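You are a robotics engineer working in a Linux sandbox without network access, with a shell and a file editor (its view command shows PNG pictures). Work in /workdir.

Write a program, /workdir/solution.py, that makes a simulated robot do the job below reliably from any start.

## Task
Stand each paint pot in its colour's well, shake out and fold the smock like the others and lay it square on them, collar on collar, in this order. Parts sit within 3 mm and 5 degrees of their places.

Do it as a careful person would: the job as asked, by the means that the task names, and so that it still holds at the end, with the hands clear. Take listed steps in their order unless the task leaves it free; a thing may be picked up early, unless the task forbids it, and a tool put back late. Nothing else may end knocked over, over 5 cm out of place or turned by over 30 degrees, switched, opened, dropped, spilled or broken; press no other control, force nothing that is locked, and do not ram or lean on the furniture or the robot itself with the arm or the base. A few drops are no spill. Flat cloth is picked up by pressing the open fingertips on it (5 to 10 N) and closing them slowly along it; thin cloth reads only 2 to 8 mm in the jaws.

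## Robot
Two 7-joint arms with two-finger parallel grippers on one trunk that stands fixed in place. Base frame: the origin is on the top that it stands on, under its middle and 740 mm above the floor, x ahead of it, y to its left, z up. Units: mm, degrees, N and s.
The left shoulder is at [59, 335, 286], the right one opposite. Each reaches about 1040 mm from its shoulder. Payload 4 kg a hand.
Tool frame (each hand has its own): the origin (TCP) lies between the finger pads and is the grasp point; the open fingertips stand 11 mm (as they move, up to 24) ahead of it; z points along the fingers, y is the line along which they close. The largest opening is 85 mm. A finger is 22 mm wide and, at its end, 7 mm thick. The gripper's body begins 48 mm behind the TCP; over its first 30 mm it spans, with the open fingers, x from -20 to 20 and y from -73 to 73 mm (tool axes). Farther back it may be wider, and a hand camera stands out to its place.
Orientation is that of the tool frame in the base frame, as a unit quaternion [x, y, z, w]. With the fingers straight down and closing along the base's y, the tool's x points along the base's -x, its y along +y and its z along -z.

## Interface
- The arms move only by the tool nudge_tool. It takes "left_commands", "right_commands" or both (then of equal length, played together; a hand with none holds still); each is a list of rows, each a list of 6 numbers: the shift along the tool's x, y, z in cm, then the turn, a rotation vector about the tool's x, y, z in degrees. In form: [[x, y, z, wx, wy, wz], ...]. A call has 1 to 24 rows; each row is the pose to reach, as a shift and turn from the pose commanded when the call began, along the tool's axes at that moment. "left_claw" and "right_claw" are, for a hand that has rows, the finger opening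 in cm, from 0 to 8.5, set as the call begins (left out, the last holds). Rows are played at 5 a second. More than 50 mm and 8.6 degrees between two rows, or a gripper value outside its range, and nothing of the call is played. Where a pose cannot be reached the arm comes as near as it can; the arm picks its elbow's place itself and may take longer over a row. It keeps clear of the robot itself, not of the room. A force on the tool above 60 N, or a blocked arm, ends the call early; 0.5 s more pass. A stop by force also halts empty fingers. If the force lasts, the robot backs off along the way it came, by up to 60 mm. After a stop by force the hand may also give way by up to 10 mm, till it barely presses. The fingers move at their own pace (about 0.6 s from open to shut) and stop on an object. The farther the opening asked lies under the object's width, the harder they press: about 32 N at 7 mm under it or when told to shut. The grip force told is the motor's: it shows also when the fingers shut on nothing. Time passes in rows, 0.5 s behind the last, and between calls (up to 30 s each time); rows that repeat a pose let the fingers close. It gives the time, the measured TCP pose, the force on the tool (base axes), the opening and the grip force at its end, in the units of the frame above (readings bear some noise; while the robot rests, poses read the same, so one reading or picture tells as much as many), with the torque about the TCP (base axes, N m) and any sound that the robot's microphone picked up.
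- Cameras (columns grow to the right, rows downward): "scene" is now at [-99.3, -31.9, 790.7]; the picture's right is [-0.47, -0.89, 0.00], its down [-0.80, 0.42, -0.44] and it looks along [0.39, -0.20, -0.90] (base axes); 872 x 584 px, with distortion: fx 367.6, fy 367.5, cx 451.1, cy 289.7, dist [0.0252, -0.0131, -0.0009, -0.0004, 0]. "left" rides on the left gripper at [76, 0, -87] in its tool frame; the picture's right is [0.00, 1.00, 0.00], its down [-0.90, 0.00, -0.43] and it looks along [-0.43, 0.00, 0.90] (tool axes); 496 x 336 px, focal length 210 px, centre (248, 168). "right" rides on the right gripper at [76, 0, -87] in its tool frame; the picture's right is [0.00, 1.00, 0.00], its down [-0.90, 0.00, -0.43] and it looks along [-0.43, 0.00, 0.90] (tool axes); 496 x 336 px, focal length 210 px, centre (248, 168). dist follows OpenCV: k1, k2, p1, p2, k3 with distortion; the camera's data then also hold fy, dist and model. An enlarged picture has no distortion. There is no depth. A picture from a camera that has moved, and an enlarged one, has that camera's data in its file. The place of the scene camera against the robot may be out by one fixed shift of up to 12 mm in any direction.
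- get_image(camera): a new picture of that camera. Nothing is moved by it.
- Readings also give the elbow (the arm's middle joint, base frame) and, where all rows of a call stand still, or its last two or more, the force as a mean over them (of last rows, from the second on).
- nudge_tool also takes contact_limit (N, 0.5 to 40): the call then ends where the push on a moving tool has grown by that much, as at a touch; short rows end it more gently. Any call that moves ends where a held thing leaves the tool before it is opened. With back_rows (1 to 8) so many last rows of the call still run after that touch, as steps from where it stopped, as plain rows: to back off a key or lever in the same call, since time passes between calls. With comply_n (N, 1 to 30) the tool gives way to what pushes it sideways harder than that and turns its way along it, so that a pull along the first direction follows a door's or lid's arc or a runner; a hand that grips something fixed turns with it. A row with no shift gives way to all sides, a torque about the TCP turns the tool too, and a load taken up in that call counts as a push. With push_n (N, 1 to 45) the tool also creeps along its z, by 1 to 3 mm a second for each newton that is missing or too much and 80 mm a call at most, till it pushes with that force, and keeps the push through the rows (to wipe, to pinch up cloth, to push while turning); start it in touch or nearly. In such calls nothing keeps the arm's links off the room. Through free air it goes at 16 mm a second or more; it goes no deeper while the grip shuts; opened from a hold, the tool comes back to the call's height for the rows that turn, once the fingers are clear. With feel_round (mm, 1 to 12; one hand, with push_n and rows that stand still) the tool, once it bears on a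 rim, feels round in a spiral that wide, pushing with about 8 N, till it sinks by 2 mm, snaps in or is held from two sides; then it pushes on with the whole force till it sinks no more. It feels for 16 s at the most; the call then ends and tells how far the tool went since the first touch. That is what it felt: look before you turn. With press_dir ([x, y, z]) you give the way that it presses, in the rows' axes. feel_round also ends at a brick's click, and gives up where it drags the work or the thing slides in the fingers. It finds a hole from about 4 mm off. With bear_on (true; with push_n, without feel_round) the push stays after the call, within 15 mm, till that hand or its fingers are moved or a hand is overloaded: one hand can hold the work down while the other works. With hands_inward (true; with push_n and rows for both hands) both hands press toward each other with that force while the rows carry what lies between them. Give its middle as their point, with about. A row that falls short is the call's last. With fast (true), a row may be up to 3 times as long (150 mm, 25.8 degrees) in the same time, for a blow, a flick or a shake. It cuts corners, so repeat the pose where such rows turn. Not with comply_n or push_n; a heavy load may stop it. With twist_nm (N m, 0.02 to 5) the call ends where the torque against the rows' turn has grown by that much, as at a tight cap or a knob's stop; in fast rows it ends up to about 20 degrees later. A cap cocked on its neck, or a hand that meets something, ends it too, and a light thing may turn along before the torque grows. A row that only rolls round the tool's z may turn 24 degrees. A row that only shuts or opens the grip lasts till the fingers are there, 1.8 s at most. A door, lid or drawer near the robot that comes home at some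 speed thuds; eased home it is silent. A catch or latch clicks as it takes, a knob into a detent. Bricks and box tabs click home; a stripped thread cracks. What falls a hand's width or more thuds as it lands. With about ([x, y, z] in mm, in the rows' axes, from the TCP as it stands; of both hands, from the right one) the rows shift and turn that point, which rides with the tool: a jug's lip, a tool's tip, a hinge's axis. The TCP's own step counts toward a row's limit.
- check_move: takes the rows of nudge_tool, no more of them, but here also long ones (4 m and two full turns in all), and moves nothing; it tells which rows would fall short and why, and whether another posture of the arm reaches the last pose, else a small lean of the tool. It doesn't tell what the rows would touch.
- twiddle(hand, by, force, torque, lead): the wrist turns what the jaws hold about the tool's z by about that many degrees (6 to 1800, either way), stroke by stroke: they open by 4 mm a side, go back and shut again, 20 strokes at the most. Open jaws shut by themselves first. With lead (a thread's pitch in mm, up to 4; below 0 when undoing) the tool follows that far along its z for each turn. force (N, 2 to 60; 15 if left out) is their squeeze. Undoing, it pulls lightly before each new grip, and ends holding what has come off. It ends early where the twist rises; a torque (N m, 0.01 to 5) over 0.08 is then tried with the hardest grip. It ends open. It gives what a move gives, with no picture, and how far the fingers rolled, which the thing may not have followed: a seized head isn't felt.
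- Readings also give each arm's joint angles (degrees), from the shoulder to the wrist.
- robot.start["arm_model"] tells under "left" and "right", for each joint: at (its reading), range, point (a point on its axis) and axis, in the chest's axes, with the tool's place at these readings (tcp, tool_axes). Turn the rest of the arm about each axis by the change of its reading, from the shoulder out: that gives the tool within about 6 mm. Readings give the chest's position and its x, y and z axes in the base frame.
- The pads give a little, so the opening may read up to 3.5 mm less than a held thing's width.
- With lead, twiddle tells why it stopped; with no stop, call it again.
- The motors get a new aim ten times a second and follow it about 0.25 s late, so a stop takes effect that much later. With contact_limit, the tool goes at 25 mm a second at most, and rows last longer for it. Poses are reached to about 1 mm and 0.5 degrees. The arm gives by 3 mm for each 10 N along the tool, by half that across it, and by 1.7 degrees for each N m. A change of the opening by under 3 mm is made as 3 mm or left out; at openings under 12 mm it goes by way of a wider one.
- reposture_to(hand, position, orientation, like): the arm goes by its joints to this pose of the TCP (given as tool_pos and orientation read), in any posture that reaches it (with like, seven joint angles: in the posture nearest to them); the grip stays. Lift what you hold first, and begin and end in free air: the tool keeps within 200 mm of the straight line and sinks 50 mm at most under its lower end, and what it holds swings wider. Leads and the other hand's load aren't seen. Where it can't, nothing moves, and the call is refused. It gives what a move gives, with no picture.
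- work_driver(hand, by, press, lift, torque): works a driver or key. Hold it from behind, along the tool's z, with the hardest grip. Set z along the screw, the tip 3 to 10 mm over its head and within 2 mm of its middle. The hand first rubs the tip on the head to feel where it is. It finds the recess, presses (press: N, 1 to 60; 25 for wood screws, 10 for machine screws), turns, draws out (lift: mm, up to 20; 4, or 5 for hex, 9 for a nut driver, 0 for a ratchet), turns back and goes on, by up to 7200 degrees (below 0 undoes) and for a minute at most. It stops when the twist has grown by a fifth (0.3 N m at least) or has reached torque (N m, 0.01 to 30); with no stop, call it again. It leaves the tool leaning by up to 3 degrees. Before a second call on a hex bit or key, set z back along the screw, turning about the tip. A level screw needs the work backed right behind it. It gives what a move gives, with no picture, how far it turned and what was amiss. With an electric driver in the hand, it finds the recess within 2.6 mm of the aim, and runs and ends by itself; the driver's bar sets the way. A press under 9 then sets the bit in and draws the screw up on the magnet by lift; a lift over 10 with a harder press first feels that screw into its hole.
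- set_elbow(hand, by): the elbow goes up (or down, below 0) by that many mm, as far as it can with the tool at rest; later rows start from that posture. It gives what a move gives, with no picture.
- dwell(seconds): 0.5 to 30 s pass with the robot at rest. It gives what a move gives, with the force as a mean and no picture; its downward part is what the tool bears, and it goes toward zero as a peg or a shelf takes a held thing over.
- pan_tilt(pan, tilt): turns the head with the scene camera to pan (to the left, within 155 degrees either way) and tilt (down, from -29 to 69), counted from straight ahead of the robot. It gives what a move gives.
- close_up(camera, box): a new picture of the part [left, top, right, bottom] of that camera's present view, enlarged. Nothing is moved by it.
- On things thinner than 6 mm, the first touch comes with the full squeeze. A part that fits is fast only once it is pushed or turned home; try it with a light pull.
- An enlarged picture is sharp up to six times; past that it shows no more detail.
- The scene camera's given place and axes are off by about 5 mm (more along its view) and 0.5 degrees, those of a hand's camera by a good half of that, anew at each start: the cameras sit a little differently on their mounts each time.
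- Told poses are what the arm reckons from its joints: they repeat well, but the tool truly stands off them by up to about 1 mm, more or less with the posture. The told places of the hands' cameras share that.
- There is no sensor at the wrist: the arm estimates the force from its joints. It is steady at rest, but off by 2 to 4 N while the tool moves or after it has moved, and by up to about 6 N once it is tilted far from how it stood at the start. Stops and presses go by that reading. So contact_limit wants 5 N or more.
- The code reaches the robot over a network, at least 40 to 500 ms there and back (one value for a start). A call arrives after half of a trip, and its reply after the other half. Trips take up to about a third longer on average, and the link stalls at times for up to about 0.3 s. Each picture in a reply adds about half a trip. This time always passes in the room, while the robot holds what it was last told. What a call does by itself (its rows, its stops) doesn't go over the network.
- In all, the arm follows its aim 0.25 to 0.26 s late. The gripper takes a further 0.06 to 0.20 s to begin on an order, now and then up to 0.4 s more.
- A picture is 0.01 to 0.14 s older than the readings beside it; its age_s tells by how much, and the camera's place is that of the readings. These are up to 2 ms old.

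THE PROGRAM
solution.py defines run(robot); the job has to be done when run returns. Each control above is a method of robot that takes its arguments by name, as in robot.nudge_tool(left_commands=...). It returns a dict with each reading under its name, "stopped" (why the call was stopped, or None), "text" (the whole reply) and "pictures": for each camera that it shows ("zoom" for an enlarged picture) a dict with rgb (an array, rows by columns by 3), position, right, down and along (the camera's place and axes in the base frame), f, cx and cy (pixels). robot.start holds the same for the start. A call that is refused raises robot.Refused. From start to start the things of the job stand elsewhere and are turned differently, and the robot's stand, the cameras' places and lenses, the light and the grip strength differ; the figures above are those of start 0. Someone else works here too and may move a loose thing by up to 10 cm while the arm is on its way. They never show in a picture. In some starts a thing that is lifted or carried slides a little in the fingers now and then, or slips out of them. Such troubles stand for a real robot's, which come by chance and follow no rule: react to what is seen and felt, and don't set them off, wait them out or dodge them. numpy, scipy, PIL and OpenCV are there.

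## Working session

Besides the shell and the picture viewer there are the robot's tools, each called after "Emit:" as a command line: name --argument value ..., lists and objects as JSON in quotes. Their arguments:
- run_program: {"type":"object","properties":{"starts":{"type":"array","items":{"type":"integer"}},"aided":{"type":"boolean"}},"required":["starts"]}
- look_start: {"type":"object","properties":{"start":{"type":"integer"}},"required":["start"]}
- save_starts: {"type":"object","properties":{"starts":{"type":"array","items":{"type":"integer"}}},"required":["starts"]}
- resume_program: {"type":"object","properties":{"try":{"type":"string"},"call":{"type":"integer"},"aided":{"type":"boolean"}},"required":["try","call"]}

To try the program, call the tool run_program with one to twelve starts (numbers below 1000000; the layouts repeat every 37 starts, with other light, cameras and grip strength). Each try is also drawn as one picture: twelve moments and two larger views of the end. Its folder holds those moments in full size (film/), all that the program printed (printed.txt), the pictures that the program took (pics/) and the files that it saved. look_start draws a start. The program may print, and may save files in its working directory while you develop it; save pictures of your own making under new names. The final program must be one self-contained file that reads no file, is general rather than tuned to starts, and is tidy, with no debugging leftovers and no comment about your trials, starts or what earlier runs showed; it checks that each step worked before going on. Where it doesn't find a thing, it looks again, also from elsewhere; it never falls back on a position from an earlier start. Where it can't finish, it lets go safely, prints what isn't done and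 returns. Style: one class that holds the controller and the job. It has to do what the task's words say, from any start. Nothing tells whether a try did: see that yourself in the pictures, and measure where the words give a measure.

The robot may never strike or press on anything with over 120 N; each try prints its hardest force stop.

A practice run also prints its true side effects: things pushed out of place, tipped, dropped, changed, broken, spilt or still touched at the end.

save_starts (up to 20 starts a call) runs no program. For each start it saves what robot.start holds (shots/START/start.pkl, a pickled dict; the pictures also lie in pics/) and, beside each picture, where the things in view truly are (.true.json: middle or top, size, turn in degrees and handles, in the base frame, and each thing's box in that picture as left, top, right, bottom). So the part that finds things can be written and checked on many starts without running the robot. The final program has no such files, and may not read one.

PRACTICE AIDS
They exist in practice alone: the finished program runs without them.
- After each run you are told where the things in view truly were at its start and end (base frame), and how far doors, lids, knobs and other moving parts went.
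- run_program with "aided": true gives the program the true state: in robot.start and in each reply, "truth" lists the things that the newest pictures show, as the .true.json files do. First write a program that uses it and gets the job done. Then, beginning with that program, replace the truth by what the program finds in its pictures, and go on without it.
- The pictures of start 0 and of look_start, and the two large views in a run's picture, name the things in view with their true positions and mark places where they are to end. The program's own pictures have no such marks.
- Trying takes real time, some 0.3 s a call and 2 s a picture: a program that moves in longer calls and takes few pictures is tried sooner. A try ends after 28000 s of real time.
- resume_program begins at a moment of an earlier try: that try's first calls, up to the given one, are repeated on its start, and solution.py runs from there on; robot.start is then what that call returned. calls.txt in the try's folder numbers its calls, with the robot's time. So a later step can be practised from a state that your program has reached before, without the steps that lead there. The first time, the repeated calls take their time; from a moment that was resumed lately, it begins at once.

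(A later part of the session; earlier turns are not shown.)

```bash
cd /workdir; ls; ls src dev; wc -l src/*; cat src/a_head.py
```

```text
dev
pics
runs
shots
solution.py
src
start0
dev:
__pycache__
base.py
build.py
c1.py
c2.py
c3.py
callpic.py
data.py
e1.py
e10.py
e11.py
e12.py
e13.py
e14.py
e2.py
e3.py
e4.py
e5.py
e6.py
e7.py
e8.py
e9.py
geo.py
job.py
k.py
last.py
lib.py
mont.py
o.py
p1.py
p2.py
res.py
sheet0.jpg
sheet12.jpg
sheet24.jpg
show.py
t.py
t_fit.py
t_held.py
t_mock.py
t_pair.py
t_sat.py
t_scene.py
trace.py
v.jpg
v.png
v1.jpg
v2.jpg
x1.py
x2.py
x3.py
x4.py
x5.py

src:
a_head.py
b_core.py
c_pots.py
d_cloth.py
z_note.py
  306 src/a_head.py
  285 src/b_core.py
  351 src/c_pots.py
  339 src/d_cloth.py
    3 src/z_note.py
 1284 total
"""Stand the paint pots in their wells, then shake out, fold and stack the smock.

Lengths are in mm and angles in degrees, in the robot's base frame. A hand pose is
[x, y, z, yaw, lean x, lean y]: the point of the shut fingertips, the heading of the
camera side with the fingers down, and the way the fingers then swing from the vertical.
"""
import itertools

import cv2
import numpy as np
from scipy.optimize import least_squares
from scipy.spatial.transform import Rotation

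HANDS = ('left', 'right')
OTHER = {'left': 'right', 'right': 'left'}

# The robot
UPPER_ARM, FOREARM, WRIST_TO_TIP, TCP_TO_TIP, PAD_TO_TIP = 421, 314, 334, 24, 12
CAMERA_FROM_TIP = np.array([76., 0., -111.])
HAND_BALLS = np.array([[0, 0, -20, 22], [0, 0, -60, 40], [0, 0, -110, 42], [72, 0, -111, 32], [45, 0, -160, 50]])
ARM_RADIUS, ARM_GAP = 48, 45
CLEAR_ROWS = 0.57   # share of a hand camera's rows that the fingers never cover

# The pots and their holder
COLOURS = ('red', 'orange', 'green', 'blue', 'black')
POT_RADIUS, POT_HEIGHT, LID_RADIUS, LID_HEIGHT = 17.5, 45, 18.7, 10.5
HOLE_RADIUS, RING_RADIUS, BOARD_TOP, WELL_FLOOR, HOLDER_TOP = 18.2, 24, 9, 17.5, 27
PAD_HEIGHT = 39     # where the pads grip a standing pot, over its foot
CARRY_HEIGHT = 105

# The smocks. Points on one are given from the middle of its hem: to the side, then toward the collar.
HALF_OUTLINE = np.array([[0, 0], [160, 0], [158, 255], [190, 228], [245, 300], [140, 373], [52, 422], [0, 412]])
FOLDED, PILE_BOARD, PILE_TOP = np.array([189, 229]), np.array([220, 270]), 51
SLEEVE_GRIP = 195   # how far to the side a sleeve is pinched


def heading(angle):
    return np.array([np.cos(np.radians(angle)), np.sin(np.radians(angle))])


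def bearing(vector):
    return np.degrees(np.arctan2(vector[1], vector[0]))


def wrap(angle):
    return (angle + 180) % 360 - 180


def across(vector):
    return np.array([-vector[1], vector[0]])


def norm(vector):
    return np.linalg.norm(vector, axis=-1)


def placed(points, frame):
    """Plane points from a frame [x, y, heading], whose second axis has that heading, in the base frame."""
    return frame[:2] + np.asarray(points) @ [heading(frame[2] - 90), heading(frame[2])]


def local(points, frame):
    return (points - frame[:2]) @ np.array([heading(frame[2] - 90), heading(frame[2])]).T


def pose(point, z, yaw, lean=(0, 0)):
    return np.array([point[0], point[1], z, yaw, lean[0], lean[1]], float)


def swing(lean):
    return Rotation.from_rotvec([lean[1], -lean[0], 0], degrees=True).as_matrix()


def axes(p):
    """The tool's axes at a pose, as the columns of a matrix."""
    c, s = heading(p[3])
    return swing(p[4:]) @ np.array([[c, s, 0], [s, -c, 0], [0, 0, -1]])


def pose_of(tip, frame):
    """The pose with these tool axes and this fingertip point."""
    flat = norm(frame[:2, 2])
    lean = frame[:2, 2] / max(flat, 1e-9) * np.degrees(np.arctan2(flat, -frame[2, 2]))
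    return pose(tip, tip[2], bearing(swing(lean).T @ frame[:, 0]), lean)


def lifted(points, z):
    points = np.asarray(points, float)
    return np.concatenate([points, np.full(points.shape[:-1] + (1,), float(z))], -1)


def project(picture, points):
    """Pixel places of points in space; far outside the picture for those it can't show."""
    rays = np.asarray(points, float) - picture['position']
    depth = np.maximum(rays @ picture['along'], 1e-3)
    x, y = rays @ picture['right'] / depth, rays @ picture['down'] / depth
    r2 = np.minimum(x * x + y * y, 3)
    k1, k2, p1, p2, k3 = picture.get('dist', np.zeros(5))
    gain = 1 + k1 * r2 + k2 * r2 ** 2 + k3 * r2 ** 3
    x, y = np.clip(x, -5, 5), np.clip(y, -5, 5)
    x, y = x * gain + 2 * p1 * x * y + p2 * (r2 + 2 * x * x), y * gain + p1 * (r2 + 2 * y * y) + 2 * p2 * x * y
    return np.stack([picture['cx'] + picture['f'] * x, picture['cy'] + picture.get('fy', picture['f']) * y], -1)


def sample(picture, points):
    """Colours at a grid of points in space, with the table's colour as 1; NaN where unseen."""
    uv = project(picture, points).astype(np.float32)
    return cv2.remap(picture['tones'], uv[..., 0], uv[..., 1], cv2.INTER_LINEAR,
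                     borderMode=cv2.BORDER_CONSTANT, borderValue=(np.nan,) * 3)


def grid(centre, reach, step):
    """A square grid of plane points; x grows with the row and y with the column."""
    line = np.arange(-reach, reach + step / 2, step)
    return np.stack(np.meshgrid(centre[0] + line, centre[1] + line, indexing='ij'), -1)


def coloured(tones, name):
    """Mask of the samples that have a material's colour."""
    r, g, b = np.moveaxis(tones, -1, 0)
    if name == 'red':
        return (g < 0.5 * r) & (b < 0.55 * r) & (b > 0.7 * g) & (r > 0.35)
    if name == 'orange':
        return (g < 0.64 * r) & (b < 0.34 * r) & (b < 0.68 * g) & (r > 0.45)
    if name == 'green':
        return (r < 0.82 * g) & (b < 0.8 * g) & (g > 0.2)
    if name == 'blue':
        return (r < 0.72 * b) & (g < 0.76 * b) & (b > 0.35)
    if name == 'black':
        return (r < 0.58) & (g < 0.48) & (b < 0.52) & (np.ptp(tones, axis=-1) < 0.16)
    if name == 'beech':
        return (g > 0.53 * r) & (g < 0.72 * r) & (b >= 0.34 * r) & (b < 0.58 * r) & (r > 0.7)
    if name == 'wood':
        return (g > 0.53 * r) & (g < 0.88 * r) & (b >= 0.34 * r) & (b < 0.78 * r)
    return (abs(r - g) < 0.04 * g) & (abs(b - g) < 0.08 * g) & (g > 0.45)


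def disc(radius):
    line = np.arange(-int(radius), int(radius) + 1)
    return (np.hypot(line[:, None], line) <= radius).astype(np.uint8)


def tidy(mask, close, opening):
    """Bridges gaps and drops specks of these radii (in cells)."""
    mask = cv2.morphologyEx(mask.astype(np.uint8), cv2.MORPH_CLOSE, disc(close))
    return cv2.morphologyEx(mask, cv2.MORPH_OPEN, disc(opening)) > 0


def yellow(tones):
    """Mask of the cloth in a grid of colours; against wood it has to be the stronger in colour."""
    r, g, b = np.moveaxis(tones, -1, 0)
    strength = 1 - 2 * b / (r + g + 1e-3)
    wood = cv2.dilate(tidy((strength > 0.16) & (strength < 0.45), 0, 3).astype(np.uint8), disc(3))
    return (strength > 0.31 + 0.16 * wood) & (g > 0.64 * r) & (g < 0.98 * r) & (r > 0.2)


def blobs(mask):
    """The connected parts of a mask, with their holes filled, the largest first."""
    outlines = cv2.findContours(mask.astype(np.uint8), cv2.RETR_EXTERNAL, cv2.CHAIN_APPROX_NONE)[0]
    outlines = sorted(outlines, key=cv2.contourArea, reverse=True)[:8]
    return [cv2.drawContours(np.zeros(mask.shape, np.uint8), [o], 0, 1, -1) > 0 for o in outlines]


def rim(mask):
    return mask & (cv2.erode(mask.astype(np.uint8), disc(1)) == 0)


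def climb(score, starts, steps, halvings=4):
    """The best of some rows of parameters, improved in ever smaller steps, and its score."""
    starts = np.asarray(starts, float)
    best = starts[score(starts).argmax()]
    moves = np.array(list(itertools.product((0, -1, 1), repeat=len(best)))) * steps
    for _ in range(60):
        scores = score(best + moves)
        best = best + moves[scores.argmax()]
        if scores.argmax() == 0:
            moves, halvings = moves / 2, halvings - 1
            if halvings < 0:
                break
    return best, scores.max()


def contrast(picture, points, normals, palest=np.inf):
    """How clearly the picture shows an edge along each row of points in space, where the inside isn't too pale."""
    steps = [norm(np.log((sample(picture, points + gap * normals) + 0.05)
                         / (sample(picture, points - gap * normals) + 0.05))) for gap in (0.4, 1, 2.5)]
    inside = sample(picture, points - 1.5 * normals).min(-1) < palest
    return (inside * np.tanh(np.nan_to_num(steps) * 1.5)).mean((0, 2))


def fit_circle(picture, guess, reach, radii, free_height=False):
    """Middle and contrast of level circles about one point within reach of a guess."""
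    normals = np.tile(lifted(heading(np.arange(0, 360, 7.5)).T, 0), (len(radii), 1))
    outline = np.repeat(radii, 48)[:, None] * normals
    return climb(lambda middles: contrast(picture, middles[:, None] + outline, normals),
                 lifted(grid(guess, reach, 1).reshape(-1, 2), guess[2]), [0.5, 0.5, 4 * free_height])


def fit_held_pot(picture, foot, frame):
    """Shift (along x and z of a frame) from its expected foot, and contrast, of a pot that is gripped along y."""
    lid, base = (lifted(heading(angles).T, 0) for angles in (np.r_[130:231:5], np.r_[-50:51:5]))
    outline = np.vstack([LID_RADIUS * lid + [0, 0, POT_HEIGHT - 0.5], POT_RADIUS * base + [0, 0, 0.5]]) @ frame.T
    normals = np.vstack([lid, base]) @ frame.T

    def score(shifts):
        points = foot + (shifts @ frame[:, ::2].T)[:, None] + outline
        return contrast(picture, points, normals, 0.6) - abs(shifts) @ [1 / 100, 1 / 45]

    return climb(score, list(itertools.product(range(-9, 10), range(-14, 10))), [0.5, 0.5])


def fit_lying_pot(picture, guess):
    """Middle, heading of the lid and contrast of a lying pot that is seen from above."""
    along = np.linspace(-POT_HEIGHT / 2 + 2, POT_HEIGHT / 2 - 1.5, 16)
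    radii = np.where(along > POT_HEIGHT / 2 - LID_HEIGHT, LID_RADIUS, POT_RADIUS)
    arc = heading(np.linspace(25, 155, 8)).T
    outline = np.vstack([np.c_[along, side * radii, 0 * along + 2, np.tile([0, side, 0], (16, 1))] for side in (-1, 1)]
                        + [np.c_[np.full(8, end * POT_HEIGHT / 2), radius * arc, np.tile([end, 0, 0], (8, 1))]
                           for end, radius in ((-1, POT_RADIUS - 1), (1, LID_RADIUS - 1))])

    def score(pots):
        turns = Rotation.from_euler('z', pots[:, 3:], degrees=True).as_matrix().transpose(0, 2, 1)
        return contrast(picture, pots[:, None, :3] + outline[:, :3] @ turns, outline[:, 3:] @ turns)

    starts = [[*point, LID_RADIUS, angle] for point in grid(guess, 6, 3).reshape(-1, 2) for angle in range(0, 180, 9)]
    first = climb(score, starts, [1, 1, 3, 3])
    return max(first, climb(score, [first[0] + [0, 0, 0, 180]], [1, 1, 3, 3]), key=lambda fit: fit[1])


def smock_distance(points):
    """How far points in a smock's own frame lie outside (or, below 0, inside) its flat outline."""
    points = np.stack([abs(points[..., 0]), points[..., 1]], -1)[..., None, :]
    starts, edges = HALF_OUTLINE[:-1], np.diff(HALF_OUTLINE, axis=0)
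    offsets = points - starts
    shares = np.clip((offsets * edges).sum(-1) / (edges ** 2).sum(-1), 0, 1)
    rising = offsets[..., 1] / np.where(edges[:, 1], edges[:, 1], 1e-9)
    crossings = ((rising >= 0) & (rising < 1) & (rising * edges[:, 0] > offsets[..., 0])).sum(-1)
    return norm(offsets - shares[..., None] * edges).min(-1) * (1 - 2 * (crossings % 2))


def mirrored(points, offset, angle):
    """Plane points mirrored in the line that lies this far along a heading, and their distance past it."""
    normal = np.moveaxis(heading(angle), 0, -1)
    past = (points * normal).sum(-1) - offset
    return points - 2 * past[..., None] * normal, past


def fit_smock(outline, creases):
    """Fits a smock with one fold to outline points; gives its frame, the fold (offset, heading) and the misfit."""
    middle = outline.mean(0)
    outline = outline[::max(1, len(outline) // 110)] - middle
    distances = smock_distance(grid((0, 230), 600, 3)).astype(np.float32)

    def score(shapes):
        x, y, turn, offset, angle = shapes.T[..., None]
        images, past = mirrored(outline, offset, angle)
        c, s = heading(turn)
        layers = []
        for dx, dy in ((p[..., 0] - x, p[..., 1] - y) for p in (outline, images)):
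            row, column = (((600 + d) / 3).astype(np.float32) for d in (dx * s - dy * c, dx * c + dy * s))
            layers.append(cv2.remap(distances, column, row, cv2.INTER_LINEAR, borderMode=cv2.BORDER_REPLICATE))
        return -np.minimum(abs(np.maximum(np.minimum(*layers), past)), 22).mean(-1)

    fits = []
    for offset, angle in creases:
        offset -= middle @ heading(angle)
        for sector in range(0, 360, 60):
            starts = [[*(heading(angle) * (offset - depth) + heading(angle + 90) * aside), turn, offset, angle]
                      for turn in range(sector, sector + 60, 6) for depth in range(0, 240, 15) for aside in range(-60, 61, 20)]
            fits.append(climb(score, starts, [6, 6, 3, 4, 2], 2))
    (x, y, turn, offset, angle), fit = max(fits, key=lambda fit: fit[1])
    return np.r_[middle + [x, y] - 230 * heading(turn), turn], (offset + middle @ heading(angle), angle), -fit


def long_sides(cells):
    """The three longest straight sides of a patch's hull, each as offset and outward heading."""
    hull = cv2.approxPolyDP(cv2.convexHull(cells.astype(np.float32)), 10, True)[:, 0].astype(float)
    sides = sorted(zip(hull, np.roll(hull, -1, 0)), key=lambda side: -norm(side[1] - side[0]))[:3]
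    angles = [bearing(b - a) + 90 * np.sign(across(b - a) @ (a - cells.mean(0))) for a, b in sides]
    return [(a @ heading(angle), angle) for (a, _), angle in zip(sides, angles)]


def outline_of(points, known, cloth):
    """The points round a patch, but for those where it goes on out of sight."""
    row, column = cv2.findContours(cloth.astype(np.uint8), cv2.RETR_EXTERNAL, cv2.CHAIN_APPROX_NONE)[0][0][:, 0, ::-1].T
    clear = cv2.erode(known.astype(np.uint8), disc(2))[row, column] > 0
    return points[row[clear], column[clear]]


def seams(picture, frame):
    """How much a folded smock shows of the dark lines of a neckband at the end that its frame points to."""
    tones = sample(picture, lifted(placed(grid((0, 0), 45, 1) * [1, 0.6] + [0, 68], frame), PILE_TOP))
    light = cv2.blur(np.nan_to_num(tones[..., 0]), (1, 5))
    lines = cv2.morphologyEx(light, cv2.MORPH_BLACKHAT, np.ones((1, 13), np.uint8))
    plain = cv2.erode(yellow(tones).astype(np.uint8), disc(6))
    return (plain * lines).mean()


def boxed(cells, rough):
    """The frame (at the middle of its low end, about along a heading) and the width and length of an oblong patch."""
    angle = rough + (cv2.minAreaRect(cells.astype(np.float32))[2] - rough + 45) % 90 - 45
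    flat = local(cells, np.r_[0, 0, angle])
    low, high = np.percentile(flat[:, 0], [2, 98])
    middle, width = (low + high) / 2, (high - low) / 0.96
    end = flat[abs(flat[:, 0] - middle) < 20, 1].min(initial=flat[:, 1].mean())
    return np.r_[placed([middle, end], np.r_[0, 0, angle]), angle], np.array([width, flat[:, 1].max() - end])
```

```bash
cd /workdir; cat src/b_core.py
```

```text
class Job:
    """The controller and the job."""

    def __init__(self, robot):
        self.robot = robot
        self.state = robot.start
        chest = np.array(self.state['chest position'])
        models = self.state['arm_model']
        self.shoulder = {h: chest + [*models[h]['point'][0][:2], models[h]['point'][1][2]] for h in HANDS}
        self.handed = {h: np.sign(models[h]['axis'][0][2]) for h in HANDS}
        self.table_colour = {}
        self.mount_error = {}
        self.scene_shift = np.zeros(3)
        self.last_hand, self.lid_width = 'right', 2 * LID_RADIUS
        self.forward = self.leftward = self.far = self.left = None
        self.wells, self.pots, self.seated = {}, {}, set()
        self.pile = self.smock = None
        self.blocked = []

    # ---------------------------------------------------------------- arms

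    def call(self, control, **arguments):
        reply = getattr(self.robot, control)(**arguments)
        if 'left_tool_pos' in reply:
            self.state = reply
        return reply

    def where(self, hand):
        frame = Rotation.from_quat(self.state[hand + '_orientation']).as_matrix()
        return pose_of(np.array(self.state[hand + '_tool_pos']) + TCP_TO_TIP * frame[:, 2], frame)

    def width(self, hand):
        return self.state[hand + '_grip_width']

    def posture(self, hand, p):
        """Elbow, wrist and the wrist's bend and roll at a pose, with the elbow at its highest."""
        fingers = axes(p)[:, 2]
        wrist = p[:3] - WRIST_TO_TIP * fingers
        span = wrist - self.shoulder[hand]
        length = np.clip(norm(span), UPPER_ARM - FOREARM + 1, UPPER_ARM + FOREARM - 1)
        corner = np.arccos((UPPER_ARM ** 2 + length ** 2 - FOREARM ** 2) / (2 * UPPER_ARM * length))
        rise = np.arctan2(span[2], norm(span[:2])) + corner
        elbow = self.shoulder[hand] + UPPER_ARM * np.r_[np.cos(rise) * heading(bearing(span)), np.sin(rise)]
        bend = np.degrees(np.arccos(np.clip(fingers @ (wrist - elbow) / norm(wrist - elbow), -1, 1)))
        return elbow, wrist, bend, wrap(p[3] - bearing(span))

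    def slack(self, hand, p):
        """By how much a pose keeps inside each of the arm's limits."""
        elbow, wrist, bend, _ = self.posture(hand, p)
        span = wrist - self.shoulder[hand]
        return np.array([norm(span) - 268, 705 - norm(span), norm(span[:2]) - 200, 3 * (111 - bend),
                         norm(wrist[:2] - self.shoulder[OTHER[hand]][:2]) - 200, norm(wrist[:2]) - 90])

    def in_reach(self, hand, p):
        return self.slack(hand, p).min() > 0

    def gap(self, poses):
        """The least distance between the two arms, each taken as a chain of balls."""
        balls = []
        for hand, p in poses.items():
            joints = [self.shoulder[hand] * [1, 1, 0], self.shoulder[hand], *self.posture(hand, p)[:2], p[:3] - 150 * axes(p)[:, 2]]
            balls.append(np.vstack([np.linspace(joints[:-1], joints[1:], 9).reshape(-1, 3), p[:3] + HAND_BALLS[:, :3] @ axes(p).T]))
        radii = np.r_[np.full(36, ARM_RADIUS), HAND_BALLS[:, 3]]
        return (norm(balls[0][:, None] - balls[1]) - radii[:, None] - radii).min()

    def feasible(self, poses):
        """The poses, leaned by as little as brings them in reach and keeps the arms apart."""
        poses = {h: self.reachable(h, p) for h, p in poses.items()}
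        if len(poses) == 1 or self.gap(poses) > ARM_GAP - 3:
            return poses

        def leaned(leans):
            return {h: pose_of(p[:3], swing(lean) @ axes(p)) for (h, p), lean in zip(poses.items(), leans.reshape(2, 2))}

        def strain(leans):
            slack = [self.slack(h, p) - 4 for h, p in leaned(leans).items()]
            return np.r_[leans / 5, np.minimum(np.r_[self.gap(leaned(leans)) - ARM_GAP, np.ravel(slack)], 0)]

        return leaned(least_squares(strain, np.zeros(4), x_scale=10, max_nfev=20).x)

    def reachable(self, hand, p):
        """The pose, leaned toward or away from the shoulder by as little as brings it in reach."""
        outward = heading(bearing(p[:2] - self.shoulder[hand][:2]))
        frame = axes(p)
        for angle in sorted(range(-50, 86, 2), key=abs):
            leaned = pose_of(p[:3], swing(outward * angle) @ frame)
            if self.in_reach(hand, leaned):
                return leaned
        return p

    def between(self, hand, a, b, share):
        """A pose on the way from a to b; the wrist turns the way that stays inside its range."""
        roll = [self.posture(hand, p)[3] for p in (a, b)]
        swept = wrap((b[3] - roll[1]) - (a[3] - roll[0]))
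        step = b - a
        step[3] = roll[1] - roll[0] + swept
        return a + share * step

    def rows(self, ways, step, turn):
        """Poses of equal number for the hands, through their waypoints, in steps that the arm takes."""
        path = [{h: self.where(h) for h in ways}]

        def steps(goals, slack):
            first, last = path[-1], self.feasible(goals)
            count = max(1, int(np.ceil(max(self.stride(first[h], last[h], step, turn) for h in ways) - slack)))
            return [{h: self.between(h, first[h], last[h], (i + 1) / count) for h in ways} for i in range(count)]

        for waypoints in zip(*ways.values()):
            for marks in steps(dict(zip(ways, waypoints)), 0):
                path += steps(marks, 0.05)
        return {h: [row[h] for row in path[1:]] for h in ways}

    @staticmethod
    def stride(a, b, step, turn):
        first, second = axes(a), axes(b)
        shift = norm(b[:3] - a[:3] - TCP_TO_TIP * (second[:, 2] - first[:, 2]))
        angle = np.degrees(np.arccos(np.clip((np.trace(first.T @ second) - 1) / 2, -1, 1)))
        return max(shift / step, angle / turn)

    def play(self, paths, claws=None, **options):
        """Plays poses as rows; returns why the robot stopped, if it did."""
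        for first in range(0, len(next(iter(paths.values()))), 24):
            arguments = dict(options)
            for hand, path in paths.items():
                here = self.where(hand)
                frame = axes(here)
                arguments[hand + '_commands'] = [
                    [*(frame.T @ (p[:3] - here[:3] - TCP_TO_TIP * (axes(p)[:, 2] - frame[:, 2])) / 10).tolist(),
                     *Rotation.from_matrix(frame.T @ axes(p)).as_rotvec(degrees=True).tolist()]
                    for p in path[first:first + 24]]
                if claws and hand in claws:
                    arguments[hand + '_claw'] = claws[hand] / 10
            try:
                stopped = self.call('nudge_tool', **arguments)['stopped']
            except self.robot.Refused as refusal:
                stopped = str(refusal)
            if stopped:
                return stopped
        return None

    def move(self, ways, claws=None, step=44, turn=7.5, rest=0, **options):
        """Takes hands through waypoints; true if they arrive."""
        ways = {h: [w] if isinstance(w, np.ndarray) else w for h, w in ways.items()}
        paths = {h: path + path[-1:] * rest for h, path in self.rows(ways, step, turn).items()}
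        if self.play(paths, claws, **options):
            return False
        return all(self.stride(self.where(h), path[-1], 12, 4) < 1 for h, path in paths.items())

    def grip(self, claws, rows=1, **options):
        arguments = {h + '_commands': [[0] * 6] * rows for h in claws}
        arguments.update({h + '_claw': width / 10 for h, width in claws.items() if width is not None})
        return self.call('nudge_tool', **arguments, **options)

    def raise_elbow(self, hand):
        """Brings back an elbow that has drifted to the side, where it could meet a wall, or behind the shoulder."""
        here = self.where(hand)
        if self.state[hand + '_joint angles'][1] < 3 and here[2] > 300 and self.width(hand) > 60:
            self.unwind(hand)
        elif norm(self.posture(hand, here)[0] - self.state[hand + '_elbow']) > 90:
            try:
                self.call('set_elbow', hand=hand, by=250)
            except self.robot.Refused:
                pass

    def travel(self, hand, goal, claw=None, height=130):
        """Takes one hand to a pose, over the things on the table."""
        self.raise_elbow(hand)
        here = self.where(hand)
        way = [goal]
        if norm(goal[:2] - here[:2]) > 15 or abs(wrap(goal[3] - here[3])) > 15:
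            way = [pose(p, height, p[3], p[4:]) for p in (here, goal) if p[2] < height - 5] + way
        return self.move({hand: way}, None if claw is None else {hand: claw})

    def rest_pose(self, hand):
        """Where a hand waits: high over the table, clear of the pots and of the wall on the left."""
        base = self.shoulder[hand][:2]
        middle = self.holder() @ self.leftward
        side = min(middle + 380, self.left - 150) if hand == 'left' else middle - 420
        offset = np.clip(side - base @ self.leftward, *((-60, 300) if hand == 'left' else (-300, 0)))
        point = base + self.spot(np.sqrt(420 ** 2 - offset ** 2), offset)
        return pose(point, 330, bearing(point - base))

    def park(self, hand):
        goal = self.rest_pose(hand)
        if norm(self.where(hand)[:3] - goal[:3]) > 40 and not self.travel(hand, goal, 85):
            self.unwind(hand)

    def unwind(self, hand):
        """Goes by the joints to the rest pose, with the elbow up and the wrist in mid range."""
        goal = self.rest_pose(hand)
        elbow, wrist, bend, _ = self.posture(hand, goal)
        slope = np.degrees(np.arccos((elbow - self.shoulder[hand])[2] / UPPER_ARM))
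        joints = [self.handed[hand] * goal[3], slope, 0, 180 - bend - slope, 0, bend, 0]
        try:
            self.call('reposture_to', hand=hand, position=(goal[:3] + [0, 0, TCP_TO_TIP]).tolist(),
                      orientation=Rotation.from_matrix(axes(goal)).as_quat().tolist(), like=list(map(float, joints)))
        except self.robot.Refused:
            self.move({hand: goal})

    # ---------------------------------------------------------------- cameras

    def camera_pose(self, hand, point, height, yaw, pitch=0):
        """The pose that puts a hand's camera at this height over a point."""
        p = pose(point, height, yaw, heading(yaw) * pitch)
        for _ in range(3):
            p[:3] = np.r_[point, height] - axes(p) @ CAMERA_FROM_TIP
            p = self.reachable(hand, p)
        return p

    def view_pose(self, hand, point, height, yaw):
        """A pose whose camera, at this height, has a point in the middle of its free view, from as steeply as it can."""
        outward = heading(bearing(point[:2] - self.shoulder[hand][:2]))
        poses = []
        for angle in sorted(range(-30, 50, 2), key=abs):
            frame = swing(outward * angle) @ axes(pose(point, 0, yaw, heading(yaw) * 5))
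            sight = frame @ [-0.16, 0, 1]
            poses.append(pose_of(point + sight / sight[2] * (height - point[2]) - frame @ CAMERA_FROM_TIP, frame))
        return next((p for p in poses if self.in_reach(hand, p)), poses[0])

    def corrected(self, picture, error):
        """A hand camera's picture with the error of its mount (shift, turn; camera axes) taken out."""
        frame = np.array([picture[k] for k in ('right', 'down', 'along')]).T
        right, down, along = (frame @ Rotation.from_rotvec(error[3:], degrees=True).as_matrix()).T
        return dict(picture, position=picture['position'] + frame @ error[:3], right=right, down=down, along=along)

    def prepared(self, camera, picture, whole):
        """Adds a picture's colours as shares of the table's, which takes out the light and the cast."""
        rgb = cv2.GaussianBlur(picture['rgb'].astype(np.float32), (0, 0), 0.7)
        if whole:
            points = grid((200, -100), 900, 15)
            bare = norm(points - [150, -100]) < 450 if self.far is None else self.on_table(points, 20)
            seen = sample(dict(picture, tones=rgb), lifted(points, 0))[bare]
            r, g, b = seen.T
            seen = seen[(r < 1.14 * g) & (r > 0.75 * g) & (b > 0.68 * g) & (b < 1.1 * g) & (g > 70)]
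            if len(seen) > 60 or camera not in self.table_colour:
                self.table_colour[camera] = np.median(seen if len(seen) else rgb.reshape(-1, 3), 0)
        picture = dict(picture, tones=rgb / self.table_colour[camera])
        if camera == 'scene':
            return dict(picture, position=picture['position'] + self.scene_shift)
        return self.corrected(picture, self.mount_error[camera]) if camera in self.mount_error else picture

    def look(self, camera):
        picture = self.prepared(camera, self.call('get_image', camera=camera)['pictures'][camera], True)
        if camera != 'scene':
            picture['tones'][int(CLEAR_ROWS * len(picture['tones'])):] = np.nan
        return picture

    def enlarge(self, camera, picture, point, reach):
        """A close-up of what lies within reach of a point that the picture shows."""
        corners = project(picture, lifted(grid(point, reach, 2 * reach), point[2])).reshape(-1, 2)
        size = picture['tones'].shape[1::-1]
        low = np.clip(corners.min(0), 0, np.subtract(size, 24))
        box = [*low, *np.clip(corners.max(0), low + 24, size)]
        reply = self.call('close_up', camera=camera, box=[int(x) for x in box])
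        return self.prepared(camera, reply['pictures']['zoom'], False)

    # ---------------------------------------------------------------- the table

    def on_table(self, points, margin=0):
        """Which plane points lie between the robot and the table's far edge."""
        ahead = points @ self.forward
        return (ahead > self.far - 760) & (ahead < self.far - margin)

    def spot(self, ahead, aside):
        """The plane point with these coordinates along the table's axes."""
        return ahead * self.forward + aside * self.leftward

    def find_table(self, picture):
        """Finds the table's far edge and its axes; true if a long straight edge shows."""
        points = grid((200, -150), 1100, 4)
        tones = sample(picture, lifted(points, 0))
        top = np.any(blobs(tidy(coloured(tones, 'table'), 2, 4))[:2], 0)
        inside = cv2.erode(np.isfinite(tones[..., 0]).astype(np.uint8), disc(4)) > 0
        border = points[rim(top) & inside]
        best = 0
        for angle in np.arange(-60, 60, 0.25):
            counts, steps = np.histogram(border @ heading(angle), np.arange(250, 1000, 3))
            counts = np.convolve(counts, [1, 2, 1], 'same')
            if counts.max() > best:
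                best, self.forward, self.far = counts.max(), heading(angle), steps[counts.argmax()] + 3.5
        self.leftward = across(self.forward)
        bare = tidy(coloured(tones, 'table'), 1, 6) & self.on_table(points, 30)
        self.left = np.percentile(points[bare] @ self.leftward, 99.5) if bare.any() else 0
        return best > 100
```

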